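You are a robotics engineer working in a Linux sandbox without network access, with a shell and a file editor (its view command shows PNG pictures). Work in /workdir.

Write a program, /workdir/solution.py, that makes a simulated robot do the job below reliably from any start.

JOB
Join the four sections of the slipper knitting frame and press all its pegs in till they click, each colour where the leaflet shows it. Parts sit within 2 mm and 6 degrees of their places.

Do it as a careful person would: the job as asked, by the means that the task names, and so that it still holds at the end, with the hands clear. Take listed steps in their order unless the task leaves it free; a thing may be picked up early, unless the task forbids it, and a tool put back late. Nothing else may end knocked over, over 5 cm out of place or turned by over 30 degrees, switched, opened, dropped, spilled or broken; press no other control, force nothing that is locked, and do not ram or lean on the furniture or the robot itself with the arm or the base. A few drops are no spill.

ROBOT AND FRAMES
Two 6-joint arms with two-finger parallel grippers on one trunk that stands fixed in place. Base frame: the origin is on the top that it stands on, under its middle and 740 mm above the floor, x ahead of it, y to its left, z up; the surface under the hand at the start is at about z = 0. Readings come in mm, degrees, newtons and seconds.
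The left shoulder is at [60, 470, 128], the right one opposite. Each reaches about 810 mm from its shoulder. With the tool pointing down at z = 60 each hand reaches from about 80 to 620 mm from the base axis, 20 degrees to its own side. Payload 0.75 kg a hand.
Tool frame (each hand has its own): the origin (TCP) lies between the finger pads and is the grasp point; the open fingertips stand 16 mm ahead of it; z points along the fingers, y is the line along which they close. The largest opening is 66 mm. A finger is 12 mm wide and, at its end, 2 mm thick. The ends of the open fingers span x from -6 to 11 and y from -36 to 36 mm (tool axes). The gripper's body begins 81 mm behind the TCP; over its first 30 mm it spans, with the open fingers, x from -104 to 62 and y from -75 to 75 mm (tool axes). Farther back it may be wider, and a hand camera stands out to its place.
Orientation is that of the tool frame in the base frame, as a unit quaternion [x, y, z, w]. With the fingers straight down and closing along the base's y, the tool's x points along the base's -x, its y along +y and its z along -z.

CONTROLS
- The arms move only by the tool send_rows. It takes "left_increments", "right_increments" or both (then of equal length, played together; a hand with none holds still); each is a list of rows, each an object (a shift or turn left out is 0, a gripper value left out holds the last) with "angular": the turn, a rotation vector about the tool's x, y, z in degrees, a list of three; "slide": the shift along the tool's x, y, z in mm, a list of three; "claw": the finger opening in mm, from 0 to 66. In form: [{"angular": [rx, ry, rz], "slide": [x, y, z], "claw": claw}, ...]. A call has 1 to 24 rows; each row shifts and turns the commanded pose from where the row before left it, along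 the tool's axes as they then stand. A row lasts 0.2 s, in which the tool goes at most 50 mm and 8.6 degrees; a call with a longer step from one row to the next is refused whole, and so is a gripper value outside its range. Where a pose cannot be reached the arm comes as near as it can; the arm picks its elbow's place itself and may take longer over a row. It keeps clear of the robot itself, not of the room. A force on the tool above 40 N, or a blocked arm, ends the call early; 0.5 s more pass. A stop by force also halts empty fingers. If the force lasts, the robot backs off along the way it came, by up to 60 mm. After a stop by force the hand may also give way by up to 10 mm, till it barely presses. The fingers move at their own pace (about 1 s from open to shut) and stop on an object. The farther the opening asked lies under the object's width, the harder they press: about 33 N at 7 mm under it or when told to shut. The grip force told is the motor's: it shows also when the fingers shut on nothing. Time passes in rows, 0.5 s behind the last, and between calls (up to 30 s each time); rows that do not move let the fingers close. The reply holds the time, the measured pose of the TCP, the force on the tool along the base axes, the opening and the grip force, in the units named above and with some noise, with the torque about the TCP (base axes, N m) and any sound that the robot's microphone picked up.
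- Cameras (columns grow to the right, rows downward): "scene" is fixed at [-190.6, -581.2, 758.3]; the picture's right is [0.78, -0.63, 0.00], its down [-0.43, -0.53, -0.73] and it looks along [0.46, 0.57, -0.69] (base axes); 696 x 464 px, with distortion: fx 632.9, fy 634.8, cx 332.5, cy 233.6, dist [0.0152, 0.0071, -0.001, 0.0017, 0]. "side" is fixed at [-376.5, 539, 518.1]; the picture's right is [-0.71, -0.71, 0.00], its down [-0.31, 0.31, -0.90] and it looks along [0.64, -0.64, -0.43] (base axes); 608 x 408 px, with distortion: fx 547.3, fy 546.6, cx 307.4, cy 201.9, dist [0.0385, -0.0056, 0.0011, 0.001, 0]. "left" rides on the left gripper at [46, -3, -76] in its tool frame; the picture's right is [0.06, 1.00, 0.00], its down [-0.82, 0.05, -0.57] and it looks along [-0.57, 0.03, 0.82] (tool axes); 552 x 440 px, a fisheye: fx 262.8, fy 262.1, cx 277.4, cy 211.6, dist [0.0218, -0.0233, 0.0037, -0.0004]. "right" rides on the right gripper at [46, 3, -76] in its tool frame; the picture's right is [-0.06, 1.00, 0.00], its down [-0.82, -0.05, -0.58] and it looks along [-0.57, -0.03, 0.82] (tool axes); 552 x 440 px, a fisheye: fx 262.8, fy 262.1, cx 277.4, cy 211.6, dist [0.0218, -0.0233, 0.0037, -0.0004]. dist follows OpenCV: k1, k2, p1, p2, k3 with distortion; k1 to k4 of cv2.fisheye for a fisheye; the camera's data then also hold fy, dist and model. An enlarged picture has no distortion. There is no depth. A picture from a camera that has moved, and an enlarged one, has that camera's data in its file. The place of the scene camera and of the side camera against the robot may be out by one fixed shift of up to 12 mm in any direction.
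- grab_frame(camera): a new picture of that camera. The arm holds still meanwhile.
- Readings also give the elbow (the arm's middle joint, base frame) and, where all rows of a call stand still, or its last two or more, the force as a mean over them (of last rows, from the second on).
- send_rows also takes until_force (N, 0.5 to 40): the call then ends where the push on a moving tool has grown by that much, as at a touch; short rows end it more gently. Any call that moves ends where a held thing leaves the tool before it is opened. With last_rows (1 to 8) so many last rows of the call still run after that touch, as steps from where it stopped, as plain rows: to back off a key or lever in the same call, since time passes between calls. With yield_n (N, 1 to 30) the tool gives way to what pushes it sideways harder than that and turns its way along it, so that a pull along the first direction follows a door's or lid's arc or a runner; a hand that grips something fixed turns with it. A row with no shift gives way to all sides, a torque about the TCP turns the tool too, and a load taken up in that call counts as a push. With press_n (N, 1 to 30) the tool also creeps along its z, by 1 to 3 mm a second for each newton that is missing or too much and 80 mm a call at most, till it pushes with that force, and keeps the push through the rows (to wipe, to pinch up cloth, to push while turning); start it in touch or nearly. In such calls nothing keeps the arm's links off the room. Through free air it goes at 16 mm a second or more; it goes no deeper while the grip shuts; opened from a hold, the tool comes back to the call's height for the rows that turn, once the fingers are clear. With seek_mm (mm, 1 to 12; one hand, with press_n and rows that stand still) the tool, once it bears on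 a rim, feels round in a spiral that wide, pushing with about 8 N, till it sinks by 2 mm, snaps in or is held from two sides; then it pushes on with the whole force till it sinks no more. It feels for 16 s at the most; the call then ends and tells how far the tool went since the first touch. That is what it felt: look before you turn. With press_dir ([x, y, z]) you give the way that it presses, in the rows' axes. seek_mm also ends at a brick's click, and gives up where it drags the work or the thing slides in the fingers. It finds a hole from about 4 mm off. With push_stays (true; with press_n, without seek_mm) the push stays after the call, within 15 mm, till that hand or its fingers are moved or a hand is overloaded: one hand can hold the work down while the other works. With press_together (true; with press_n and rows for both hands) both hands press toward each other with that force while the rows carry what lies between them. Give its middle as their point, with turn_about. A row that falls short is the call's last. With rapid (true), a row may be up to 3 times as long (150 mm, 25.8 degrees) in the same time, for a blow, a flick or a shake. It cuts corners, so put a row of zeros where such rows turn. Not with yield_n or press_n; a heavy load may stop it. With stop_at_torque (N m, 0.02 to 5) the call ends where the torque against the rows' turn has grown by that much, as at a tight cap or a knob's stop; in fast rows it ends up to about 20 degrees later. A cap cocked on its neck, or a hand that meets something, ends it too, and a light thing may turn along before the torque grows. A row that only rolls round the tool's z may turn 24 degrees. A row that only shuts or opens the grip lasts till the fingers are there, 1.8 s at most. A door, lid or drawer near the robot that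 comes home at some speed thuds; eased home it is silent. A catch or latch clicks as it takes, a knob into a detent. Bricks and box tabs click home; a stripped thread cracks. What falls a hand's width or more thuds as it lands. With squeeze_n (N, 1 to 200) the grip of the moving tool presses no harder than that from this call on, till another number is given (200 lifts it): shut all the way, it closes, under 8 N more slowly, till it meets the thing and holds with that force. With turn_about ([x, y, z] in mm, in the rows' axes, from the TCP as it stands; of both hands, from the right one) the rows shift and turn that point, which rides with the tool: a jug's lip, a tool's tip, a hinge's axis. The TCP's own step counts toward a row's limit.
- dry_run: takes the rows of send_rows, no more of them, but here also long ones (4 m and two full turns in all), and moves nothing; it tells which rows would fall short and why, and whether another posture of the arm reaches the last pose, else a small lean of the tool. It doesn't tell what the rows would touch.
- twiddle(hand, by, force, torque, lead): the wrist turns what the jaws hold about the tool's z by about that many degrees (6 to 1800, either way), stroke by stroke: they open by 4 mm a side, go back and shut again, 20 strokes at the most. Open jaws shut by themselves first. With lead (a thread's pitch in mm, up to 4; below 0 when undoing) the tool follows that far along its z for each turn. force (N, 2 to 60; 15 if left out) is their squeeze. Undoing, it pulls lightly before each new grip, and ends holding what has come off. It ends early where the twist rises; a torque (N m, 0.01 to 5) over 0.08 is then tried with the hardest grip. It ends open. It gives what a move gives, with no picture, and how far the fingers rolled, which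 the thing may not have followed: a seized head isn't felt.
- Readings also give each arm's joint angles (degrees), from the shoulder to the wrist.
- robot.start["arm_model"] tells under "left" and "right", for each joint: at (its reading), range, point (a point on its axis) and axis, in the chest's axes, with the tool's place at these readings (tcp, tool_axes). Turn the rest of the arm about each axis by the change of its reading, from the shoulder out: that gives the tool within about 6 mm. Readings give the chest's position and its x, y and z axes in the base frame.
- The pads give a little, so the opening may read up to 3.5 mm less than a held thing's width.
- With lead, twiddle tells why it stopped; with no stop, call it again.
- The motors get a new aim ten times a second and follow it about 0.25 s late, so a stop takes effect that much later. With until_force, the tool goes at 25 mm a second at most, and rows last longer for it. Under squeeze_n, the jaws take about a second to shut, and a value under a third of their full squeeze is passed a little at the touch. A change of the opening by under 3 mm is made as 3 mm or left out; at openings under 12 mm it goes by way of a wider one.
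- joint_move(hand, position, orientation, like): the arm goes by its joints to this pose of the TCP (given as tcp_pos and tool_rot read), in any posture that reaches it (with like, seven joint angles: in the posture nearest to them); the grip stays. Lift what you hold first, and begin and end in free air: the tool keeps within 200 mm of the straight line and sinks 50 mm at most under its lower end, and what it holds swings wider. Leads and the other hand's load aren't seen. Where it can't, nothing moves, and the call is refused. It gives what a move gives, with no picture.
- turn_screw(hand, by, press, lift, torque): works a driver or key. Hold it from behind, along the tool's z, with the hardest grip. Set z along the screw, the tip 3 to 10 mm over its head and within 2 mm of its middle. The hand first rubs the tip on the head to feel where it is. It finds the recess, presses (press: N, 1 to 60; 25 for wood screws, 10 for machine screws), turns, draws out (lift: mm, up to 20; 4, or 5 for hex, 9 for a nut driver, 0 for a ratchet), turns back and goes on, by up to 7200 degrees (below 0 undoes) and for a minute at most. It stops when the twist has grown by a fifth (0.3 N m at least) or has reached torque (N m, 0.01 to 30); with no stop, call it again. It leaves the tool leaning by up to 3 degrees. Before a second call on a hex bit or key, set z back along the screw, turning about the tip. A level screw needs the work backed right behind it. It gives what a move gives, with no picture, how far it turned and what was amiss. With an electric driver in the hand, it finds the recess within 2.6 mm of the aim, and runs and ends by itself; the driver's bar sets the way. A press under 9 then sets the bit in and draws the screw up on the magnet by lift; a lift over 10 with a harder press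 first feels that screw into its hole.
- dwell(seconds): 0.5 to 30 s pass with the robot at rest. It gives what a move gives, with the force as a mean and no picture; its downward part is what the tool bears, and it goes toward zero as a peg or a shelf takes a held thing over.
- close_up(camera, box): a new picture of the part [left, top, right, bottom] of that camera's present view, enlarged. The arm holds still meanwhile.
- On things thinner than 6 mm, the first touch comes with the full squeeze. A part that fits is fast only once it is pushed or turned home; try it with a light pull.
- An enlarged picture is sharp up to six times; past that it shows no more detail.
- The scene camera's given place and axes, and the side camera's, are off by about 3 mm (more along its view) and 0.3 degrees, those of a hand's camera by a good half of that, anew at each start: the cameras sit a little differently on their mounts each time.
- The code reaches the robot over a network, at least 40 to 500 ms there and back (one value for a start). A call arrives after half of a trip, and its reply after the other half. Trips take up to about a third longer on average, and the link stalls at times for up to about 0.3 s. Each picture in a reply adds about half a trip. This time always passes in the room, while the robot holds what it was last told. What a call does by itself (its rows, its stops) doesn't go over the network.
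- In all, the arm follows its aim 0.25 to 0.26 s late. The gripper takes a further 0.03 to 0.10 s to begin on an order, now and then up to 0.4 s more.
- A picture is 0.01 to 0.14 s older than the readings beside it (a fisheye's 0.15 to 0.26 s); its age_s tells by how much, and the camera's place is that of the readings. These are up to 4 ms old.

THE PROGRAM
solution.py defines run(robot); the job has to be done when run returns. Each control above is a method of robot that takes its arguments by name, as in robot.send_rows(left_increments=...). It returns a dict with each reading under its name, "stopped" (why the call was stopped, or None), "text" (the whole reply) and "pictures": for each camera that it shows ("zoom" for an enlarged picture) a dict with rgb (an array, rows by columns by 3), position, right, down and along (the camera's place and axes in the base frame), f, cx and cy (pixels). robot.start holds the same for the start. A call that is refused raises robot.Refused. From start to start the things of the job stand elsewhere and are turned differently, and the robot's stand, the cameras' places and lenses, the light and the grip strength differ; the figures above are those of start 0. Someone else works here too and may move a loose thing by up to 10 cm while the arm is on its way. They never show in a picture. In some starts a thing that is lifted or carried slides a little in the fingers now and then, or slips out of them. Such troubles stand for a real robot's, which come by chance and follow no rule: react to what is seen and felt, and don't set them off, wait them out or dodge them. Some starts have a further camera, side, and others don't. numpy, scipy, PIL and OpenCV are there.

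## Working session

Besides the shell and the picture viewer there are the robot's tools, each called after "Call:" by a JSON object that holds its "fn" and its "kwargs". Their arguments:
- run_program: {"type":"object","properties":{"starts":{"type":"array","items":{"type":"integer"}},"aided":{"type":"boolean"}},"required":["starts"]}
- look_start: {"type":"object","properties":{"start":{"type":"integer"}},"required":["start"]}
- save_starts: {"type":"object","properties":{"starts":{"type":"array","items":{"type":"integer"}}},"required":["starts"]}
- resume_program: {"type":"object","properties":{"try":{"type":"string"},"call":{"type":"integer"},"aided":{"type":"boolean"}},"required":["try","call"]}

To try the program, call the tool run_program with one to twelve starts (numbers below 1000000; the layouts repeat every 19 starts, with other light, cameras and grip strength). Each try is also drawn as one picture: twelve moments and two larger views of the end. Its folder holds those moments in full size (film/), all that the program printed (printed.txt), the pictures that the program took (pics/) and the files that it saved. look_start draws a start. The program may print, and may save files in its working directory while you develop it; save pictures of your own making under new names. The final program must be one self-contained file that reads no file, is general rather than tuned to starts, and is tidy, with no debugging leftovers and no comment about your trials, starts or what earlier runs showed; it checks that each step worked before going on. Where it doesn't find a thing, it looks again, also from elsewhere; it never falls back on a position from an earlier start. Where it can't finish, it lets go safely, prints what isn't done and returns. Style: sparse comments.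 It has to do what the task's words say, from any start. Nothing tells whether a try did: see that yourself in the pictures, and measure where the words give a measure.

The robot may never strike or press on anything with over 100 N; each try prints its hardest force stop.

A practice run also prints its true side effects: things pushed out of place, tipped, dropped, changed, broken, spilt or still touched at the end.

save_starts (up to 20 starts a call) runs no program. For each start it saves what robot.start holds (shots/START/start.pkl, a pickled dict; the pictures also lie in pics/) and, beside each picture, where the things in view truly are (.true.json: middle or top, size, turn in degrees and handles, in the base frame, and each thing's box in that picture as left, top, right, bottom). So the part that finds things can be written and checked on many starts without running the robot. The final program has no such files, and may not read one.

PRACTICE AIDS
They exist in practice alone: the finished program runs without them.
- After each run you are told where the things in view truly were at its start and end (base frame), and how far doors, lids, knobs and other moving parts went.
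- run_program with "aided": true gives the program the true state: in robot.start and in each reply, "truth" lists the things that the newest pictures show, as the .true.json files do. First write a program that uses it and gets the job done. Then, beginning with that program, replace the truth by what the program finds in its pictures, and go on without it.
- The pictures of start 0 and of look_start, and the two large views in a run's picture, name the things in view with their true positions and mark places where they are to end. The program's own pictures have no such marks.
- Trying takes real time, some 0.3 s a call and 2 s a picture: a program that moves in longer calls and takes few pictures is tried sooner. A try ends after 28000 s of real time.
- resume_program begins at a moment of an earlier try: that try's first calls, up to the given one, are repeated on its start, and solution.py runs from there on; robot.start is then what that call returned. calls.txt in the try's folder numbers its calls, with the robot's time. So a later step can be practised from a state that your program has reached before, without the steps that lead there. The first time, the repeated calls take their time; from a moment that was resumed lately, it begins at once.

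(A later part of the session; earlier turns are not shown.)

```bash
cd /workdir && cat src/c_arm.py src/d_room.py
```

```text
# ---------------------------------------------------------------- arms

SLACK = np.array([0.25, 0.55, 0.34, 0.11, 0.11, 0.3]) * DEG
STIFFNESS = np.array([3.5, 3.5, 3.8, 1.0, 1.8, 1.0]) / DEG
JOINT_LOW = np.array([-150, -95, 8, -135, 18, -168]) * DEG
JOINT_HIGH = np.array([150, 66, 165, 135, 120, 168]) * DEG
SIGHT = np.array([-np.sin(7 * DEG), 0, np.cos(7 * DEG)])
TIP = 16.0


class Setback(Exception):
    """A step did not work out and has to be tried afresh."""


class Stopped(Setback):
    """A move ended early, by force or because the held part left the fingers."""


def finger_outline(opening, sides, depths, across=(0, 1), out=(0, 1)):
    """Points of the fingers' sections at these distances behind their tips."""
    side, d, across, out = grid(sides, depths, across, out)
    taper = np.minimum(d, 62)
    low, high = -1.7 - 0.17 * taper, 8.6 + 0.28 * taper
    return np.c_[low + across * (high - low), side * (opening / 2 + out * (2 + 0.32 * taper)), TIP - d]


class Linkage:
    """Waist, shoulder, elbow and a spherical wrist; all angles are zero with the arm upright."""

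    def __init__(self, model, chest):
        used = [k for k, (low, high) in enumerate(model['range']) if high - low > 10]
        back, points = np.eye(4), []
        for k in used:
            point = np.array(model['point'][k], float)
            points.append(apply(back, point))
            R = rotation(unit(np.array(model['axis'][k], float)) * -model['at'][k] * DEG)
            back = back @ pose(R, point - R @ point)
        self.shoulder = points[1] + chest
        self.upper = (points[2] - points[1]) * [1, 0, 1]
        self.fore = points[4][2] - points[2][2]
        self.hand = apply(back, model['tcp'])[2] - points[4][2]

    def chain(self, q):
        waist = turn(2, q[..., 0])
        elbow = self.shoulder + waist @ turn(1, q[..., 1]) @ self.upper
        forearm = waist @ turn(1, q[..., 1] + q[..., 2])
        wrist = elbow + self.fore * forearm[..., 2]
        R = forearm @ turn(2, q[..., 3]) @ turn(1, q[..., 4]) @ turn(2, q[..., 5])
        return waist[..., 1], elbow, forearm, wrist, R

    def forward(self, q):
        *_, wrist, R = self.chain(q)
        return pose(R, wrist + self.hand * R[..., 2])

    def inverse(self, M):
        w = M[..., :3, 3] - self.hand * M[..., :3, 2] - self.shoulder
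        a, b, d = np.linalg.norm(self.upper), self.fore, np.linalg.norm(w, axis=-1)
        waist = np.arctan2(w[..., 1], w[..., 0])
        slope = np.arccos(w[..., 2] / d)
        upper = slope - np.arccos(np.clip((a * a + d * d - b * b) / (2 * a * d), -1, 1))
        fore = slope + np.arccos(np.clip((b * b + d * d - a * a) / (2 * b * d), -1, 1))
        shoulder = upper - np.arctan2(self.upper[0], self.upper[2])
        R = turn(1, -fore) @ turn(2, -waist) @ M[..., :3, :3]
        return np.stack([waist, shoulder, fore - shoulder, np.arctan2(R[..., 1, 2], R[..., 0, 2]),
                         np.arccos(np.clip(R[..., 2, 2], -1, 1)),
                         np.arctan2(R[..., 2, 1], -R[..., 2, 0])], -1)

    def axes(self, q):
        """Each joint's axis and a point on it."""
        pitch, elbow, forearm, wrist, R = self.chain(q)
        wrist_pitch = (forearm @ turn(2, q[..., 3]))[..., 1]
        axes = np.stack([0 * pitch + UP, pitch, pitch, forearm[..., 2], wrist_pitch, R[..., 2]], -2)
        shoulder = 0 * elbow + self.shoulder
        return axes, np.stack([shoulder, shoulder, elbow, wrist, wrist, wrist], -2)

    def weight_torques(self, q):
        """Roughly what the arm's own weight puts on each joint, in N m."""
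        axes, points = self.axes(q)
        shoulder, elbow, wrist = (points[..., k, :] for k in (1, 2, 3))
        masses = [(1, 0.79, 0.26 * shoulder + 0.74 * elbow), (2, 0.73, 0.37 * elbow + 0.63 * wrist),
                  (5, 0.71, wrist + self.chain(q)[4] @ np.array([-22.0, 0, 98]))]
        return sum((np.arange(6) <= last)
                   * (np.cross(centre[..., None, :] - points, -9.81e-3 * kg * UP) * axes).sum(-1)
                   for last, kg, centre in masses)


class Arm:
    """One arm, with a model of how its true pose differs from the one that it reads."""

    # Base pose, joint offsets, joint flex per N m, camera mount.
    SPREAD = np.r_[20, 20, 3, np.array([0.5, 0.5, 1.5, 1, 3, 3, 3, 3, 3]) * DEG,
                   np.array([0.01, 0.2, 0.3, 0.5, 0.5, 0.5]) * DEG, 1.7, 1.7, 2.2, [0.2 * DEG] * 3]

    def __init__(self, robot, side, base):
        self.robot, self.side, self.reply = robot, side, robot.start
        self.links = Linkage(robot.start['arm_model'][side], robot.start['chest position'])
        self.first_base, self.errors, self.sightings = base, np.zeros(24), []
        self.aim, self.strained, self.clicks = self.joints(), False, 0
        self.mount = inv(self.read_pose()) @ Picture(robot.start['pictures'][side]).told
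        self.pictures_taken = 1
        self.shoulder = apply(base, self.links.shoulder)

    def reading(self, name):
        return np.array(self.reply[f'{self.side}_{name}'], float)

    def read_pose(self):
        *v, w = unit(self.reading('tool_rot'))
        R = rotation(2 * np.arctan2(np.linalg.norm(v), w) * unit(np.array(v)))
        return pose(R, self.reading('tcp_pos'))

    def joints(self):
        return self.links.inverse(self.read_pose())

    def bend(self, q, errors):
        return errors[6:12] + errors[12:18] * (self.links.weight_torques(q) - [0, 5, 3, 0, 0, 0])

    def true_pose(self, q, errors=None):
        errors = self.errors if errors is None else errors
        return nudge(self.first_base, errors) @ self.links.forward(q + self.bend(q, errors))

    def camera_pose(self, q, errors=None):
        errors = self.errors if errors is None else errors
        return self.true_pose(q, errors) @ nudge(self.mount, errors[18:])

    def joints_for(self, M):
        q = self.links.inverse(inv(nudge(self.first_base, self.errors)) @ M)
        return q - self.bend(q - self.bend(q, self.errors), self.errors)

    def pose(self):
        return self.true_pose(self.joints())

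    def margin(self, M):
        """How far the nearest joint is from its limit at these tool poses, in degrees."""
        q = self.joints_for(M)
        bent = q[..., 2] - np.arctan2(self.links.upper[0], self.links.upper[2]) - 22 * DEG
        return np.minimum(np.minimum(q - JOINT_LOW, JOINT_HIGH - q).min(-1), bent) / DEG

    # ------------------------------------------------------------ motion

    def play(self, rows):
        self.reply = self.robot.send_rows(**{self.side + '_increments': rows})
        self.clicks += any(sound in str(self.reply.get('heard')) for sound in ('snap', 'click'))
        if self.reply['stopped']:
            self.aim = self.joints()
            raise Stopped(self.reply['stopped'])

    def send(self, aims, claw=None):
        """Plays rows that take the motors' aim through these joint angles."""
        rows, last = [], self.links.forward(self.aim)
        for M in self.links.forward(np.array(aims)):
            x = offset(last, M)
            count = int(max(np.linalg.norm(x[:3]) / 48, np.linalg.norm(x[3:]) / (8.3 * DEG))) + 1
            for between in [nudge(last, x * k / count) for k in range(1, count + 1)]:
                x = offset(last, between)
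                rows.append({'slide': x[:3].tolist(), 'angular': (x[3:] / DEG).tolist()})
                last = between
        if claw is not None:
            rows[0]['claw'] = float(claw)
        self.aim = aims[-1]
        for k in range(0, len(rows), 24):
            self.play(rows[k:k + 24])

    def drive(self, goals, rest=2, claw=None):
        """Takes the joints through these readings; each aim leads its joint by the friction."""
        q, lead, aims = self.joints(), np.zeros(6), []
        if not self.strained:
            self.aim = (self.aim + q) / 2
        self.strained = False
        for goal in goals:
            lead = np.where(np.abs(goal - q) > 0.03 * DEG, np.sign(goal - q) * SLACK, lead)
            aims.append(goal + lead)
            q = goal
        self.send(aims + aims[-1:] * rest + [q], claw)

    def follow(self, poses, **options):
        self.drive(self.joints_for(np.array(poses)), **options)

    def path(self, A, B, step=30.0):
        """Poses on the straight line from A to B, turned as the joints would turn them."""
        qa, qb = self.joints_for(A), self.joints_for(B)
        count = int(max(np.linalg.norm(B[:3, 3] - A[:3, 3]) / step,
                        np.abs(qb - qa).max() / (6.5 * DEG))) + 1
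        k = np.arange(1, count + 1)[:, None] / count
        R = self.true_pose(qa + k * (qb - qa))[:, :3, :3]
        return list(pose(R, A[:3, 3] + k * (B[:3, 3] - A[:3, 3])))

    def move(self, M, step=30.0, **options):
        self.follow(self.path(self.pose(), M, step), **options)

    def settle(self, M, within, tries=4):
        for _ in range(tries):
            if np.linalg.norm(self.pose()[:3, 3] - M[:3, 3]) < within:
                break
            self.follow([M])

    def rates(self, point):
        """How a point of the tool moves and turns for each joint, per radian."""
        q = self.joints()
        base = nudge(self.first_base, self.errors)
        axes, points = self.links.axes(q + self.bend(q, self.errors))
        axes = axes @ base[:3, :3].T
        return np.cross(axes, apply(self.pose(), point) - apply(base, points)).T, axes.T

    def landing(self, point, z):
        """Where a point of the tool comes to the height z if the shoulder alone lowers it."""
        here, velocity = apply(self.pose(), point), self.rates(point)[0][:, 1]
        return here + velocity * (z - here[2]) / velocity[2]

    def trim(self, point, by, twist=None):
        """Shifts a point's landing place a little with the wrist, whose joints stick least."""
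        moves, turns = self.rates(point)
        moves = moves - np.outer(moves[:, 1], moves[2]) / moves[2, 1]
        step = np.zeros(6)
        if twist is None:
            step[3:5] = np.linalg.solve(moves[:2, 3:5], by[:2])
        else:
            step[3:] = np.linalg.solve(np.vstack([moves[:2, 3:], turns[2, 3:]]), np.r_[by[:2], twist])
        self.drive([self.joints() + step.clip(-3 * DEG, 3 * DEG)])

    def sink(self, point, depth):
        """Lowers a point of the tool with the shoulder alone; the other joints stay stuck."""
        step = np.eye(6)[1] * -depth / self.rates(point)[0][2, 1]
        q, count = self.joints(), int(abs(depth) / 2.5) + 1
        self.drive([q + step * k / count for k in range(1, count + 1)])

    def lean_on(self, point, newtons, aside=(0, 0)):
        """Adds a straight downward push at a point of the tool, straining each joint by its load."""
        step = -newtons * 1e-3 * self.rates(point)[0][2] / STIFFNESS
        step += self.joints_for(shift(*aside) @ self.pose()) - self.joints_for(self.pose())
        count, self.strained = int(newtons / 3) + 1, True
        self.send([self.aim + step * min(1, k / count) for k in range(1, count + 3)])

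    def set_claw(self, opening):
        self.play([{'claw': float(opening)}])

    # ------------------------------------------------------------ camera

    def picture(self, points=None):
        """A picture from the hand's camera, enlarged to just hold these points if any are given."""
        if points is None:
            data = self.robot.grab_frame(camera=self.side)['pictures'][self.side]
        else:
            whole = Picture(self.robot.start['pictures'][self.side])
            uv = whole.pixels(apply(inv(self.camera_pose(self.joints())), points))
            half = np.clip(np.ptp(uv, axis=0).max() / 2, 46, whole.size.min() / 2)
            middle = np.clip((uv.min(0) + uv.max(0)) / 2, half, whole.size - half)
            frame = np.r_[middle - half, middle + half].astype(int).tolist()
            data = self.robot.close_up(camera=self.side, box=frame)['pictures']['zoom']
        picture = Picture(data)
        if self.pictures_taken < 20:
            self.pictures_taken += 1
            self.mount = nudge(self.mount, offset(self.mount, inv(self.read_pose()) @ picture.told)
                               / self.pictures_taken)
        picture.joints = self.links.inverse(picture.told @ inv(self.mount))
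        self.place(picture)
        self.mask_fingers(picture)
        keep(self, picture)
        return picture

    def place(self, picture):
        picture.tool = self.true_pose(picture.joints)
        picture.camera = self.camera_pose(picture.joints)

    def mask_fingers(self, picture):
        picture.hide([apply(picture.tool, finger_outline(self.reading('opening'), [side], (d, d + 10)))
                      for side in (1, -1) for d in range(0, 80, 10)], 1.3)
        if picture.model == 'fisheye':
            v, u = np.indices(picture.cover.shape) - picture.centre[::-1, None, None]
            picture.cover[(np.hypot(u, v) > 1.05 * picture.focal[0]) | (v > 0.4 * picture.focal[1])] = np.inf

    def sight_mat(self, picture):
        """Where the camera truly was against the mat, and how sure that is; None if not found."""
        self.place(picture)
        M, reaches = np.eye(4), (8, 6, 4, 3, 2, 2)
        if len(self.sightings) < 4:
            tilts = np.array(grid(*[np.arange(-9, 9.1, 1.2)] * 2, np.arange(-6, 6.1, 2))).T * DEG
            swings = pose(turn(0, tilts[:, 0]) @ turn(1, tilts[:, 1]) @ turn(2, tilts[:, 2]), 0 * tilts)
            M = MAT.search(picture, picture.camera @ swings @ inv(picture.camera), 6)
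            reaches = (12, 10) + reaches
        M, share, information = max(
            (picture.fit(MAT, M @ shift(y=y), (20, 20, 10, 0.05, 0.05, 0.05), reaches)
             for y in ((0, -12, 12) if len(self.sightings) < 8 else (0,))), key=lambda f: f[1])
        log('  mat', self.side, round(share, 2), offset(picture.camera, inv(M) @ picture.camera) / [1, 1, 1, DEG, DEG, DEG])
        if share < 0.55:
            return None
        camera = inv(M) @ picture.camera
        lever = jacobian(lambda x: offset(camera, nudge(np.eye(4), -x) @ camera), np.zeros(6), 1e-4)[1]
        doubt = 2 * lever @ inv(information + 1e-4 * np.eye(6)) @ lever.T
        doubt += np.diag([0.3] * 3 + [0.06 * DEG] * 3) ** 2
        return picture.joints, camera, inv(np.linalg.cholesky(doubt))

    def calibrate(self, pictures, afresh=False):
        """Fits the arm's errors to whole pictures of the mat, with or without the earlier ones."""
        found = [s for s in map(self.sight_mat, pictures) if s is not None]
        if not found:
            return
        self.sightings = found if afresh else self.sightings + found
        q, cameras, scales = (np.array(column) for column in zip(*self.sightings))

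        def misses(x):
            D = inv(cameras) @ self.camera_pose(q, x * self.SPREAD)
            twist = (D[:, [2, 0, 1], [1, 2, 0]] - D[:, [1, 2, 0], [2, 0, 1]]) / 2
            return (scales @ np.c_[D[:, :3, 3], twist][..., None]).ravel()

        x = np.zeros(24)
        for round_ in range(7):
            miss, J = jacobian(misses, x, 1e-4)
            w = np.repeat(1 / (1 + (round_ > 1) * (miss.reshape(-1, 6) ** 2).mean(1) / 4), 6)
            x -= np.linalg.solve(J.T @ (J * w[:, None]) + np.eye(24), J.T @ (w * miss) + x)
        self.errors = x * self.SPREAD
        self.misfit = np.sqrt((miss.reshape(-1, 6) ** 2).mean(1))


# ---------------------------------------------------------------- what is in the way

def block(x, y, z, step):
    """Points on the faces of a box given by its three ranges."""
    ranges = np.array([x, y, z], float)
    points = np.array(grid(*[np.linspace(a, b, int((b - a) / step) + 2) for a, b in ranges])).T
    return points[np.isclose(points[..., None], ranges).any((1, 2))]


GRIPPER_BODY = np.vstack([block((-32, 32), (-77, 77), (-98, -66), 9),
                          block((30, 63), (-13, 13), (-92, -68), 9),
                          block((-105, -30), (-25, 25), (-127, -80), 9),
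                          block((-42, 42), (-42, 42), (-230, -100), 25)])


def finger_points(opening):
    return finger_outline(opening, (-1, 1), [0, 2, 4, 7, 10, 14, 18, 24, 30, 38, 46, 55, 65, 75],
                          np.linspace(0, 1, 7), (0, 0.5, 1))


class Part:
    def __init__(self, kind, M, share=1.0):
        self.kind, self.pose, self.share = kind, M, share
        self.fitted, self.clicked, self.failures = False, False, 0
        self.grasp = self.held = None

    @property
    def shape(self):
        return SHAPES[self.kind]

    @property
    def is_peg(self):
        return isinstance(self.shape, Peg)

    @property
    def middle(self):
        return apply(self.pose, self.shape.middle)

    def solid(self):
        return apply(self.pose, self.shape.solid)

    def pieces(self):
        return [apply(self.pose, piece) for piece in self.shape.pieces]

    def gap(self):
        """How far it seems to float above the table, mat or racks."""
        solid = self.solid()
        return (solid[:, 2] - BARE.under(solid, -3)).min()


class Relief:
    """A height map of the table with the racks and some parts, plus posts and the leaflet."""
    LOW, CELLS = np.array([-420, -620]), (800, 1240)

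    def __init__(self, parts=(), posts=(), leaflet=1e4, blocks=()):
        self.posts, self.leaflet, self.widened = posts, leaflet, {}
        blocks = [*blocks, (box(*MAT_HALF), MAT_TOP)]
        blocks += [(box(a, b) + (x, y), MAT_TOP + RACK_HEIGHT) for x, y, a, b, _ in RACKS]
        for part in parts:
            if part.is_peg:
                blocks += [(cv2.convexHull(np.float32(piece[:, :2]))[:, 0], piece[:, 2].max())
                           for piece in part.pieces()]
            else:
                blocks.append((apply(part.pose, at_height(part.shape.corners, THICK / 2))[:, :2],
                               part.solid()[:, 2].max()))
        self.height = np.zeros(self.CELLS[::-1], np.float32)
        for corners, z in sorted(blocks, key=lambda block: block[1]):
            cv2.fillPoly(self.height, [np.int32(np.round(16 * (corners - self.LOW)))], float(z), shift=4)

    def under(self, points, margin=0):
        """The greatest height within the margin of each point; the least if the margin is below 0."""
        if margin not in self.widened:
            disc = cv2.getStructuringElement(cv2.MORPH_ELLIPSE, (2 * abs(margin) + 1,) * 2)
            self.widened[margin] = (cv2.erode if margin < 0 else cv2.dilate)(self.height, disc)
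        cell = np.clip(np.round(points[..., :2] - self.LOW).astype(int), 0, np.array(self.CELLS) - 1)
        return self.widened[margin][cell[..., 1], cell[..., 0]]

    def room(self, points, margin):
        """The least free space under or beside these points."""
        z = points[..., 2]
        free = np.minimum(z - self.under(points, margin),
                          np.maximum(self.leaflet + 0.47 * z - points[..., 0], z - 270))
        for (x, y), radius, top in self.posts:
            beside = np.hypot(points[..., 0] - x, points[..., 1] - y) - radius
            free = np.minimum(free, np.maximum(beside, z - top))
        return free.min(-1)

    def hand_room(self, M, opening):
        return min(self.room(apply(M, GRIPPER_BODY), 6), self.room(apply(M, finger_points(opening)), 3))
```

```bash
cd /workdir && cat src/e_see.py src/f_job.py
```

```text
# ---------------------------------------------------------------- finding parts

BARE = Relief()
PEG_SPREAD = (1.5, 5, 5, 0.2, 0.08, 0.01)
SECTION_SPREAD = (5, 5, 2, 0.08, 0.08, 0.2)


def flat_pose(shape, xy, degrees):
    """The shape lying level with its middle over xy, at z = 0."""
    R = turn(2, degrees * DEG) @ (turn(1, np.pi / 2) if isinstance(shape, Peg) else np.eye(3))
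    return pose(R, np.r_[xy, 0] - R @ shape.middle)


def upright_peg(M):
    """The same lying peg with its x axis pointing down as far as it can."""
    y = unit(np.cross(UP, M[:3, 2]))
    return pose(np.c_[np.cross(y, M[:3, 2]), y, M[:3, 2]], M[:3, 3])


def resting_poses(shape, xy, degrees, ground):
    """The ways in which the shape can lie there: level, or tipped over an edge."""
    M = flat_pose(shape, xy, degrees)
    to_world = planar(*xy, 0, degrees)
    points = apply(inv(to_world) @ M, shape.solid)
    support = ground.under(apply(to_world, points), -2)
    needed = support - points[:, 2]
    if np.ptp(support) == 0:
        return [shift(z=needed.max()) @ M]
    pitch, roll = (0.7, 0) if isinstance(shape, Peg) else (0.4, 0.4)
    found = []
    for dx, dy in [(0, 0), (6, 0), (-6, 0), (0, 6), (0, -6)]:
        z, a, b = linprog([1, dx, dy], -np.c_[np.ones(len(points)), points[:, :2]], -needed,
                          bounds=[(None, None), (-pitch, pitch), (-roll, roll)]).x
        if all(abs(a - a0) + abs(b - b0) > 0.05 for a0, b0, _ in found):
            tipped = pose(rotation(np.arctan([b, -a, 0])), z * UP)
            found.append((a, b, to_world @ tipped @ inv(to_world) @ M))
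    return [M for _, _, M in found]


def colour_masks(rgb):
    r, g, b = np.moveaxis(rgb.astype(np.float32) + 3, -1, 0)
    return {'teal': (g > 1.2 * r + 4) & (g > 0.87 * b),
            'purple': (r > 1.1 * g + 2) & (b > 1.2 * g + 2),
            'orange': (r > 1.75 * b) & (g < 0.76 * r),
            'yellow': (r > 1.6 * b) & (g > 0.76 * r) & (g < 1.15 * r),
            'white': (np.minimum(np.minimum(r, g), b) > 0.68 * np.maximum(np.maximum(r, g), b))}


def colour_of(kind):
    return {'lugged': 'teal', 'plain': 'teal', 'straight': 'purple'}.get(kind, kind)


def colour_share(picture, kind, M):
    """How much of the part's visible surface at M has the right colour."""
    shape = SHAPES[kind]
    if isinstance(shape, Peg):
        x, y, z = grid((-2, 0, 2), (-2, 0, 2), np.arange(STEM + 1, shape.length - 2, 2))
        points = np.c_[x, y, z]
    else:
        points = at_height(shape.rim - 2 * shape.normals, THICK)
    points = apply(M, points)
    uv = picture.project(points)[picture.sees(points)]
    if len(uv) < 5:
        return 0.0
    return colour_masks(picture.sample(picture.smooth, uv[None]))[colour_of(kind)].mean()


class TopView:
    """A picture laid flat on the plane at one height, with x along its columns."""

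    def __init__(self, picture, centre, half, z, step):
        self.picture, self.z, self.step = picture, z, step
        self.low = np.array(centre[:2]) - half
        y, x = np.meshgrid(*[np.arange(0, 2 * half, step)] * 2, indexing='ij')
        self.uv = picture.project(np.stack([x + self.low[0], y + self.low[1], 0 * x + z], -1))
        self.seen = picture.shows(self.uv, 2 * THICK)

    def match(self, layers, templates, count, least, apart):
        """The best separate places of the turned templates, as (score, xy, degrees)."""
        angles = list(templates)
        scores = np.array([sum(cv2.filter2D(layer, -1, kernel, borderType=cv2.BORDER_CONSTANT)
                               for layer, kernel in zip(layers, templates[a])) for a in angles])
        best, found = scores.max(0), []
        while len(found) < count and best.max() > least:
            v, u = np.unravel_index(best.argmax(), best.shape)
            found.append((best[v, u], self.low + self.step * np.array([u, v]),
                          angles[scores[:, v, u].argmax()]))
            cv2.circle(best, (int(u), int(v)), int(apart / self.step), 0, -1)
        return found

    def share(self, mask, xy):
        u, v = np.clip((xy - self.low) / self.step, 0, len(mask) - 1).astype(int).T
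        return mask[v, u].mean()

    def places(self, xy, rise, ground):
        """Where on the line of sight through a point of this plane a middle may be, rise above the ground."""
        eye, low, high = self.picture.camera[:3, 3], ground.under(xy, -8), ground.under(xy, 12)
        levels = np.linspace(low, high, 3) if high - low > RACK_HEIGHT + 1 else [ground.under(xy)]
        return [eye[:2] + (xy - eye[:2]) * (eye[2] - z - rise) / (eye[2] - self.z) for z in levels]


@lru_cache(None)
def edge_templates(kind, step):
    shape, templates = SHAPES[kind], {}
    size = int(30 / step)
    for degrees in range(0, 360, 6):
        M = flat_pose(shape, (0, 0), degrees)
        points, tangents, weights = shape.contour(apply(inv(M), 300 * UP))
        cells = np.round(apply(M, points)[:, :2] / step).astype(int) + size
        tangents = tangents @ M[:3, :3].T
        doubled = -(tangents[:, 0] + 1j * tangents[:, 1]) ** 2 * weights * (np.abs(tangents[:, 2]) < 0.6)
        kernel = np.zeros((2 * size + 1,) * 2, complex)
        np.add.at(kernel, (cells[:, 1], cells[:, 0]), doubled / np.abs(doubled).sum())
        templates[degrees] = kernel.real.astype(np.float32), kernel.imag.astype(np.float32)
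    return templates


@lru_cache(None)
def area_templates(kind, step):
    shape, templates = SHAPES[kind], {}
    y, x = np.meshgrid(*[np.arange(-int(62 / step), int(62 / step) + 1) * step] * 2, indexing='ij')
    for degrees in range(0, 180 if kind == 'straight' else 360, 5):
        M = inv(flat_pose(shape, (0, 0), degrees))
        inside = shape.covers(apply(M, np.stack([x, y, 0 * x], -1))[..., :2]).astype(np.float32)
        around = cv2.dilate(inside, np.ones((2 * int(5 / step) + 1,) * 2)) - inside
        templates[degrees] = [(inside - 0.6 * around) / inside.sum()]
    return templates


def peg_candidates(picture, centre, half, ground):
    view = TopView(picture, centre, half, MAT_TOP + PEG_RADIUS - 1, 0.6)
    image = picture.sample(picture.channels, view.uv)
    slope = cv2.Sobel(image, -1, 1, 0, scale=1 / 8) + 1j * cv2.Sobel(image, -1, 0, 1, scale=1 / 8)
    doubled = (slope ** 2).sum(2) / (4 * image[..., 0] + 16)
    nearby = cv2.GaussianBlur(np.abs(doubled), (0, 0), 2.0)
    doubled *= view.seen / (nearby + np.abs(doubled) + 6 * np.median(np.abs(doubled)[view.seen]))
    layers = [cv2.GaussianBlur(part.astype(np.float32), (0, 0), 0.7) for part in (doubled.real, doubled.imag)]
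    found = [('white', *hit) for hit in view.match(layers, edge_templates('white', 0.6), 22, 0.17, 8)]
    masks = colour_masks(picture.sample(picture.smooth, view.uv))
    yellow = cv2.dilate(cv2.erode(np.uint8(masks['yellow'] & view.seen), np.ones((6, 6))), np.ones((40, 40)))
    if yellow.any():
        found += [('yellow', *hit) for hit in
                  view.match([layer * yellow for layer in layers], edge_templates('yellow', 0.6), 3, 0.15, 5)]
    for kind, score, xy, degrees in found:
        axis = np.array([np.cos(degrees * DEG), np.sin(degrees * DEG)])
        spine = xy + np.arange(-7, 13)[:, None] * axis
        if kind == 'white' and view.share(masks['orange'], spine) > 0.4:
            kind = 'orange'
        if view.share(masks[kind], spine) > 0.4:
            yield kind, [M for place in view.places(xy, PEG_RADIUS, ground) for flip in (0, 1) for M in
                         resting_poses(SHAPES[kind], place - 5 * flip * axis, degrees + 180 * flip, ground)]


def section_candidates(picture, centre, half, ground):
    view = TopView(picture, centre, half + 20, MAT_TOP + THICK / 2, 1.5)
    masks = colour_masks(picture.sample(picture.smooth, view.uv))
    for kind in ('lugged', 'plain', 'straight'):
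        layer = (masks[colour_of(kind)] & view.seen).astype(np.float32)
        if layer.sum() > 200:
            for score, xy, degrees in view.match([layer], area_templates(kind, 1.5), 3, 0.45, 14):
                yield kind, [M for place in view.places(xy, THICK / 2, ground) for a in (0, -7, 7)
                             for M in resting_poses(SHAPES[kind], place, degrees + a, ground)]


def narrowing(picture, point, play):
    """Edge search ranges in pixels, from play mm at this point down to the finest."""
    distance = np.linalg.norm(point - picture.camera[:3, 3])
    return np.round(np.geomspace(max(play * picture.focal[0] / distance, 4), 2, 7))


def fit_part(picture, kind, guesses, play=3.0):
    """The part near the best of these poses; play is how far they may be off, in mm."""
    shape = SHAPES[kind]
    spread = PEG_SPREAD if isinstance(shape, Peg) else SECTION_SPREAD
    reaches = narrowing(picture, apply(guesses[0], shape.middle), play)
    best = None
    for guess in guesses:
        M, share, _ = picture.fit(shape, guess, spread, reaches)
        if best is None or share > best.share:
            best = Part(kind, M, share)
        if share > 0.93:
            break
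    if best.is_peg and best.pose[2, 2] < 0.7:
        best.pose = upright_peg(best.pose)
    return best


def follow_part(picture, kind, M, play=3.0):
    """Refits a part that should still be at about M."""
    part = fit_part(picture, kind, [M], play)
    if part.share < 0.8:
        moves = [shift(x, y) @ M for x, y in arc(play, 0, 300, 6)]
        part = max(part, fit_part(picture, kind, moves, play), key=lambda p: p.share)
    part.share *= colour_share(picture, kind, part.pose) > 0.5
    mark(picture, kind, part.pose, part.share)
    return part


def seen_share(picture, part):
    return picture.sees(part.solid()).mean()


def clash(a, b):
    """Whether two parts take up the same room."""
    if np.linalg.norm(a.middle - b.middle) > 80:
        return False
    if a.is_peg and not b.is_peg:
        a, b = b, a
    if b.is_peg:
        core = np.linspace(3, b.shape.length - 3, 12)[:, None] * UP
    else:
        core = at_height(b.shape.rim - 2.5 * b.shape.normals, THICK / 2)
    x, y, z = apply(inv(a.pose) @ b.pose, core).T
    if a.is_peg:
        return (np.hypot(x, y) < a.shape.radius(z) + 1.5).mean() > 0.2
    return (a.shape.covers(np.c_[x, y]) & (z > 0) & (z < THICK)).mean() > 0.25


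def detect(picture, centre, half, fixed=()):
    """The loose parts that the picture shows whole, within half of the centre."""
    found, ground = [], Relief([part for part in fixed if not part.is_peg]) if fixed else BARE
    picture = picture.behind(fixed)
    for kind, guesses in [*section_candidates(picture, centre, half, ground),
                          *peg_candidates(picture, centre, half, ground)]:
        guesses = [M for M in guesses if seen_share(picture, Part(kind, M)) > 0.6
                   and not any(clash(Part(kind, M), part) for part in fixed)]
        if not guesses:
            continue
        part = fit_part(picture, kind, guesses, 2.0 if isinstance(SHAPES[kind], Peg) else 4.0)
        if (part.share > 0.68 and colour_share(picture, kind, part.pose) > 0.6
                and seen_share(picture, part) > 0.65 and part.gap() > -5):
            found.append(part)
    kept = []
    for part in sorted(found, key=lambda p: -p.share - 0.04 * (p.kind == 'lugged')):
        if not any(clash(part, other) for other in kept):
            kept.append(part)
            mark(picture, part.kind, part.pose, part.share)
    return kept


# ---------------------------------------------------------------- looking about and travelling

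LEAFLET = 165.0
TILE = 95.0


def square(point, half):
    return at_height(box(half, half), 0) + point


def around(points, margin):
    return np.vstack([points + margin * k * e for e in np.eye(3) for k in (1, -1)])


class Workbench:
    """The two arms and what is known of the parts."""

    def __init__(self, robot):
        self.robot, self.parts, self.load = robot, [], None
        views = [Picture(robot.start['pictures'][name]) for name in ('scene', 'side')
                 if name in robot.start['pictures']]
        base = inv(max((locate_mat(view) for view in views), key=lambda found: found[1])[0])
        self.arms = [Arm(robot, side, base) for side in ('left', 'right')]
        self.posts = [(base[:2, 3], 70, 100), (base[:2, 3], 45, 1000)]
        self.posts += [(arm.shoulder[:2], 105, 75) for arm in self.arms]

    def relief(self, without=(), blocks=()):
        reach = max([LEAFLET] + [part.solid()[:, 0].max() + 8 for part in without])
        return Relief([p for p in self.parts if p not in without], self.posts, reach, blocks)

    def loose(self, kind=None):
        return [p for p in self.parts if not p.fitted and kind in (None, p.kind)]

    def missing(self, kind):
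        return KIT[kind] - sum(p.kind == kind for p in self.parts)

    def other(self, arm):
        return self.arms[arm is self.arms[0]]

    def carries(self, arm):
        return self.load is not None and self.load.grasp.arm is arm

    def travel(self, arm, goal, claw=None, rest=2):
        """Goes to a pose through free air, with or without a part in the hand."""
        relief, start = self.relief(), arm.pose()
        body = np.vstack([GRIPPER_BODY, finger_points(max(arm.reading('opening'), claw or 0))])
        if self.carries(arm):
            body, claw = np.vstack([body, apply(self.load.held, self.load.shape.solid[::3])]), None

        def room(poses):
            poses = np.array(poses)
            return np.minimum(relief.room(apply_all(poses, body), 12), 20 + 5 * arm.margin(poses))

        def route(lift, aside):
            height = max(start[2, 3], goal[2, 3]) + lift
            A, B = (shift(z=height - M[2, 3]) @ M if lift else M for M in (start, goal))
            across = arm.path(A, B)
            bow = aside * np.sin(np.pi * np.arange(1, len(across) + 1) / len(across))
            across = [shift(x=b) @ M for b, M in zip(bow, across)]
            return across, (arm.path(start, A) + across + arm.path(B, goal) if lift else across)

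        near = np.linalg.norm(offset(start, goal) * [1, 1, 1, 100, 100, 100]) < 50
        needed = min(14, room([start, goal]).min() - 2) if near else 14
        best = None
        for lift, aside in [(0, 0), (1, 0), (15, 0), (30, 0), (50, 0), (20, -50), (20, 50), (80, 0),
                            (80, -90), (80, 90), (140, 0), (140, -90), (140, 90)]:
            across, poses = route(lift, aside)
            free = room(across).min()
            if best is None or free > best[0] + 3:
                best = free, poses
            if free >= needed:
                best = free, poses
                break
        else:
            log('   tight route', best[0], needed)
        arm.follow(best[1], rest=rest, claw=claw)

    def park(self, arm):
        place = arm.shoulder * [1, 1, 0] + [210, 0, 230]
        if np.linalg.norm(arm.pose()[:3, 3] - place) > 40:
            self.travel(arm, pose(pointing(0), place), rest=0)

    def viewpoint(self, arm, point, distance, like=None):
        """A free tool pose that sees the point from above, or at about the yaw and tilt in like."""
        yaw, tilt, lean = grid(np.arange(-180, 180, 15), np.arange(-45, 46, 7.5), np.arange(-30, 31, 10))
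        R = pointing(yaw, tilt, lean)
        sight = R @ SIGHT
        poses = pose(R, point - distance * sight - R @ arm.mount[:3, 3])
        margin = arm.margin(poses)
        cost = np.arccos(-sight[:, 2]) / DEG + 0.5 * np.maximum(0, 15 - margin)
        if like is None:
            cost += 0.04 * np.abs(arm.joints_for(poses) - arm.joints()).max(1) / DEG
        else:
            cost = 0.2 * cost + 0.5 * np.abs(wrap(yaw - like[0])) + np.abs(tilt - like[1])
        relief = self.relief()
        for k in np.argsort(cost):
            if margin[k] > 3 and relief.hand_room(poses[k], 66) > 20:
                return poses[k]
        return None

    def go_and_see(self, arm, point, distance, like=None):
        M = self.viewpoint(arm, point, distance, like)
        if M is not None:
            self.park(self.other(arm))
            self.travel(arm, M, claw=66)
        return M is not None

    def tiles(self, arm):
        spots = [np.array([x, y, MAT_TOP]) for y in np.arange(-375, 376, 150) for x in (-105, 20, 145)]
        mine = [s for s in spots if np.linalg.norm(s - arm.shoulder)
                <= np.linalg.norm(s - self.other(arm).shoulder)]
        return sorted(mine, key=lambda s: (-np.linalg.norm(s[1] - arm.shoulder[1]),
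                                           s[0] * (-1) ** round(s[1] / 150 - 0.5)))

    def survey(self, arm):
        """Calibrates the arm against the mat while it photographs its side of the table."""
        side = np.sign(arm.shoulder[1])
        wholes, pictures = [], []
        for y, yaw, tilt, distance in [(150, 0, 7, 320), (210, 50, 30, 300), (120, -60, 25, 280),
                                       (170, -90, -35, 260), (150, 90, -35, 260), (100, 90, 45, 240),
                                       (230, -130, 7, 220), (230, 130, 7, 220)]:
            if self.go_and_see(arm, np.array([0, side * y, MAT_TOP]), distance, (side * (yaw - 45), tilt)):
                wholes.append(arm.picture())
                arm.calibrate(wholes[-1:])
        for spot in self.tiles(arm):
            if self.go_and_see(arm, spot, 290):
                wholes.append(arm.picture())
                arm.calibrate(wholes[-1:])
                pictures.append((arm.picture(square(spot, TILE)), spot))
        arm.calibrate(wholes, afresh=True)
        log('calibrated', arm.side, arm.errors / np.r_[1, 1, 1, [DEG] * 15, 1, 1, 1, [DEG] * 3], arm.misfit)
        for picture, spot in pictures:
            arm.place(picture)
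            self.note(picture, spot)

    def note(self, picture, centre, half=TILE + 15):
        """Brings the list of loose parts up to date with a picture."""
        fixed = [part for part in self.parts if part.fitted]
        found, picture = detect(picture, centre, half, fixed), picture.behind(fixed)
        for old in self.loose():
            if (seen_share(picture, old) > 0.9 and not any(clash(new, old) for new in found)
                    and follow_part(picture, old.kind, old.pose).share < 0.5):
                log('   gone', old.kind, old.middle)
                self.parts.remove(old)
        for new in found:
            rivals = [old for old in self.parts if clash(new, old)]
            if all(new.share > old.share - 0.1 and not old.fitted for old in rivals):
                new.failures = max([0] + [old.failures for old in rivals])
                self.parts = [p for p in self.parts if p not in rivals] + [new]

    def look(self, point, distance=270, like=None):
        point = np.r_[point[:2], MAT_TOP]
        for arm in sorted(self.arms, key=lambda arm: np.linalg.norm(point - arm.shoulder)
                          + 0.3 * np.linalg.norm(point - arm.pose()[:3, 3])):
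            if self.go_and_see(arm, point, distance, like):
                self.note(arm.picture(square(point, TILE)), point)
                return

    def seek(self, kind, point):
        """Looks for a part that has gone from this point, there and then all round it."""
        log('seek', kind, point)
        missing = self.missing(kind)
        for step in [(0, 0)] + arc(110, 0, 300, 6):
            spot = point[:2] + step
            if 0 < missing <= self.missing(kind) and -260 < spot[0] < 220 and abs(spot[1]) < 480:
                self.look(spot)

    def search_everywhere(self, kind, attempt):
        """Goes over the whole table again, from other angles each time."""
        for arm in self.arms:
            for spot in self.tiles(arm):
                if self.loose(kind):
                    return
                self.look(spot + [30, 60, 0] * np.array([(-1) ** attempt, attempt % 3 - 1, 0]), 250,
                          (heading(spot - arm.shoulder) + 70 * (attempt % 3 - 1), 7 - 15 * (attempt % 2)))
```

```bash
cd /workdir && cat src/g_hand.py
```

```text
# ---------------------------------------------------------------- picking up and putting down

HOVER = 45.0
FINGERTIP = np.array([3.5, 0, TIP])


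class Grasp:
    """The tool's pose in a part's frame, the part's width there, and how far to open for it."""

    def __init__(self, arm, part, local, width, opening, aside, goal):
        self.arm, self.part, self.local, self.goal = arm, part, local, goal
        self.width, self.opening, self.aside, self.cost = width, opening, aside, 0.0
        self.origin = part.middle

    def tool(self):
        return self.part.pose @ self.local @ shift(y=self.aside)


def tips_below(R, contact):
    """How far the fingertips reach below a point of the tool."""
    return -((finger_outline(9, [1], [0]) * [1, 0, 1] - contact) @ R.T)[:, 2].min()


def peg_hold(along, yaw, tilt, lean=0.0):
    """The tool at a lying peg's axis, with its tips just off the surface."""
    R = pointing(yaw, tilt, lean)
    contact, depth = np.array([3.8 - tilt / 10, 0, 11]), 5.0 - abs(tilt) / 40
    level = pose(R, [along, 0, 0] - R @ contact + (tips_below(R, contact) - depth) * UP)
    return pose(turn(1, -np.pi / 2), [0, 0, 0]) @ level


def holds(part):
    """The ways to hold a part from above, as (tool pose in its frame, width, cost)."""
    tilts = [(0, 0), (-15, 2), (15, 2), (-30, 5), (30, 5)]
    if part.is_peg:
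        n = part.shape.length
        places = [(26.5, 0), (22, 1), (31, 1)] if n > 40 else [(20.5, 0)]
        for yaw in (0, 180):
            for tilt, tilt_cost in tilts:
                for lean, lean_cost in [(0, 0), (-14, 3), (14, 3)]:
                    for along, cost in places:
                        yield peg_hold(along, yaw, tilt, lean), 12.2, cost + tilt_cost + lean_cost
                yield peg_hold(n / 2, yaw + 90, tilt), n, 14 + tilt_cost
        return
    if part.kind == 'straight':
        places = [(x, 0, 0, 22.3, abs(x) / 8) for x in (0, -9, 9)]
    else:
        angles = (0, -25, 25, -45, 45) if part.kind == 'plain' else (-33, 33, -48, 48)
        places = [(RING * np.cos(a * DEG), RING * np.sin(a * DEG), a + 90, 23.5, abs(a) / 15) for a in angles]
        places += [(56, 0, 0, 18, 4)] if part.kind == 'lugged' else []
    for x, y, direction, width, cost in places:
        for yaw in (0, 180):
            for tilt, tilt_cost in tilts:
                R, contact = pointing(direction + yaw, tilt), np.array([3.8, 0, 9.0])
                height = tips_below(R, contact) + 3.5
                yield pose(R, [x, y, height] - R @ contact), width, cost + 2 * tilt_cost


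def crowding(relief, M, opening):
    """A cost for fingers that come down on or close to something."""
    points = apply(M, finger_points(opening))
    floor = BARE.under(points).clip(0, MAT_TOP)
    height = np.maximum(points[:, 2], floor)
    return 8 * max(0, (floor - points[:, 2]).max() - 1.5) + sum(
        cost * np.clip((relief.under(points, margin) - height).max() / 3, 0, 1)
        for margin, cost in [(0, 25), (1, 8), (3, 4)])


def reach_costs(arm, relief, poses):
    """Costs for tool poses near the joints' limits or near something; infinite beyond them."""
    margin = np.min([arm.margin(M) for M in (poses, poses @ shift(z=-HOVER), shift(z=35) @ poses)], 0)
    room = np.zeros(len(poses))
    room[margin > 1] = relief.room(apply_all(poses[margin > 1], GRIPPER_BODY), 5)
    return np.where(room > 2, 0.3 * np.maximum(0, 12 - margin) + 0.4 * np.maximum(0, 14 - room), np.inf)


class Handler(Workbench):
    def best_grasp(self, arm, part, ways, goals=None, goal_costs=lambda tools: 0):
        """The cheapest of these ways to take the part such that it can be put at one of the goals."""
        relief, best = self.relief(without=[part]), None
        ways = list(ways)
        costs = np.array([way[2] for way in ways], float)
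        costs += np.random.default_rng(part.failures).uniform(0, 4 * part.failures, len(ways))
        costs += reach_costs(arm, relief, part.pose @ np.array([way[0] for way in ways]))
        for k in np.argsort(costs):
            (local, width, _), cost, goal = ways[k], costs[k], None
            if cost >= (best.cost if best else np.inf):
                break
            if goals is not None:
                extra = goal_costs(goals @ local) + reach_costs(arm, relief, goals @ local)
                cost, goal = cost + extra.min(), goals[extra.argmin()]
            for spare, aside, tight in [(14, 0, 0), (9, 0, 1.5), (9, -2, 4), (9, 2, 4), (5, 0, 5),
                                        (6, -2.5, 9), (6, 2.5, 9)]:
                if cost + tight < (best.cost if best else np.inf):
                    grasp = Grasp(arm, part, local, width, width + spare, aside, goal)
                    grasp.cost = cost + tight + crowding(relief, grasp.tool(), grasp.opening)
                    if best is None or grasp.cost < best.cost:
                        best = grasp
        return best

    def refit(self, arm, part):
        """Looks closely at a loose part from where the hand is; finds it anew if it has gone."""
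        others = [other for other in self.parts if other is not part]
        found = [follow_part(arm.picture(around(part.solid(), 8)).behind(others), part.kind, part.pose)]
        if found[0].share < 0.75 or found[0].gap() < -4:
            picture = arm.picture(around(part.solid(), 35))
            found += [new for new in detect(picture, part.middle, 60, [p for p in others if p.fitted])
                      if new.kind == part.kind and not any(clash(new, other) for other in others)]
        log('  refit', part.kind, [(round(f.share, 2), round(f.gap(), 1), f.middle - part.middle) for f in found])
        found = [new for new in found if new.share > 0.55 and new.gap() > -4]
        if not found:
            self.parts.remove(part)
            self.seek(part.kind, part.middle)
            raise Setback(f'the {part.kind} part was not where it had been')
        part.pose = max(found, key=lambda new: new.share - np.linalg.norm(new.middle - part.middle) / 300).pose

    def check_load(self, arm, picture=None):
        """Measures how the part sits in the fingers."""
        part = self.load
        if arm.reading('opening') < 3:
            raise Setback(f'the {part.kind} part is not in the fingers')
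        picture = picture or arm.picture(around(apply(arm.pose() @ part.held, part.shape.solid), 6))
        found = follow_part(picture, part.kind, picture.tool @ part.held)
        if found.share < 0.75:
            pads = shift(3.8, 0, 10)
            slid = [picture.tool @ pads @ pose(turn(1, a * DEG), [x, 0, z]) @ inv(pads) @ part.held
                    for a, x, z in product((0, -12, 12, -25, 25), (0, -5, 5), (0, 5))]
            found = max(found, fit_part(picture, part.kind, slid), key=lambda p: p.share)
        log('  in hand', part.kind, round(found.share, 2), offset(inv(part.held), inv(found.pose) @ picture.tool) / [1, 1, 1, DEG, DEG, DEG])
        if found.share < 0.55:
            raise Setback(f'the {part.kind} part sits badly in the fingers')
        part.pose, part.held = found.pose, inv(picture.tool) @ found.pose

    def take(self, grasp):
        arm, part = grasp.arm, grasp.part
        log('take', part.kind, part.middle, arm.side, 'cost', round(grasp.cost, 1), grasp.opening, grasp.aside)
        part.failures += 1
        self.park(self.other(arm))
        planned = grasp.tool()
        self.travel(arm, planned @ shift(z=-HOVER), claw=min(66, grasp.width + 22))
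        self.refit(arm, part)
        M = grasp.tool()
        if np.linalg.norm(offset(planned, M) * [1, 1, 1, 40, 40, 40]) > 12:
            raise Setback(f'the {part.kind} part has shifted')
        above = shift(z=13 if part.is_peg else 18) @ M
        arm.move(above, claw=grasp.opening)
        arm.settle(above, 1.3, 3)
        arm.move(M, step=5)
        arm.settle(M, 1.3, 2)
        if arm.pose()[2, 3] > M[2, 3] + 1.3:
            arm.sink(FINGERTIP, min(3, arm.pose()[2, 3] - M[2, 3]))
        log('  at grasp', arm.pose()[:3, 3] - M[:3, 3], arm.reading('contact_force'))
        if arm.pose()[2, 3] > M[2, 3] + 4:
            raise Setback('the fingers came down on something')
        arm.set_claw(0)
        part.grasp, part.held = grasp, inv(arm.pose()) @ part.pose
        part.held[1, 3] = inv(grasp.local)[1, 3]
        self.parts.remove(part)
        self.load = part
        arm.move(shift(z=30) @ arm.pose(), step=10, rest=1)
        log('  opening', arm.reading('opening'), arm.reading('gripper_force'))
        self.check_load(arm)

    def let_go(self, back):
        """Opens the fingers a little and draws them out along this shift."""
        part, arm, self.load = self.load, self.load.grasp.arm, None
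        part.pose = arm.pose() @ part.held
        self.parts.append(part)
        arm.set_claw(part.grasp.width + 7)
        arm.move(shift(*back) @ arm.pose(), step=8, rest=0)

    def laying_pose(self, goal):
        """The tool pose that lays the held part at the goal, or as nearly so as the hand can."""
        part, arm = self.load, self.load.grasp.arm
        M = goal @ inv(part.held)
        if arm.margin(M) < 0 or self.relief().room(apply(M, GRIPPER_BODY), 3) < 0:
            M = goal @ part.grasp.local
        lowest = apply(M, np.vstack([apply(part.held, part.shape.solid), finger_points(9)]))[:, 2].min()
        return shift(z=MAT_TOP - lowest) @ M

    def put(self, goal, look=True):
        part, arm = self.load, self.load.grasp.arm
        self.travel(arm, shift(z=30) @ self.laying_pose(goal))
        if look:
            self.check_load(arm)
        M = self.laying_pose(goal)
        arm.move(shift(z=6) @ M, step=12)
        arm.move(shift(z=-0.5) @ M, step=3)
        log('  down', arm.pose()[:3, 3] - M[:3, 3], arm.reading('contact_force'))
        self.let_go(22 * UP)
        part.pose = shift(*(apply(goal, part.shape.middle) - part.middle) * UP) @ part.pose
        arm.move(M @ shift(z=-HOVER), claw=min(66, part.grasp.width + 22))
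        self.refit(arm, part)
```

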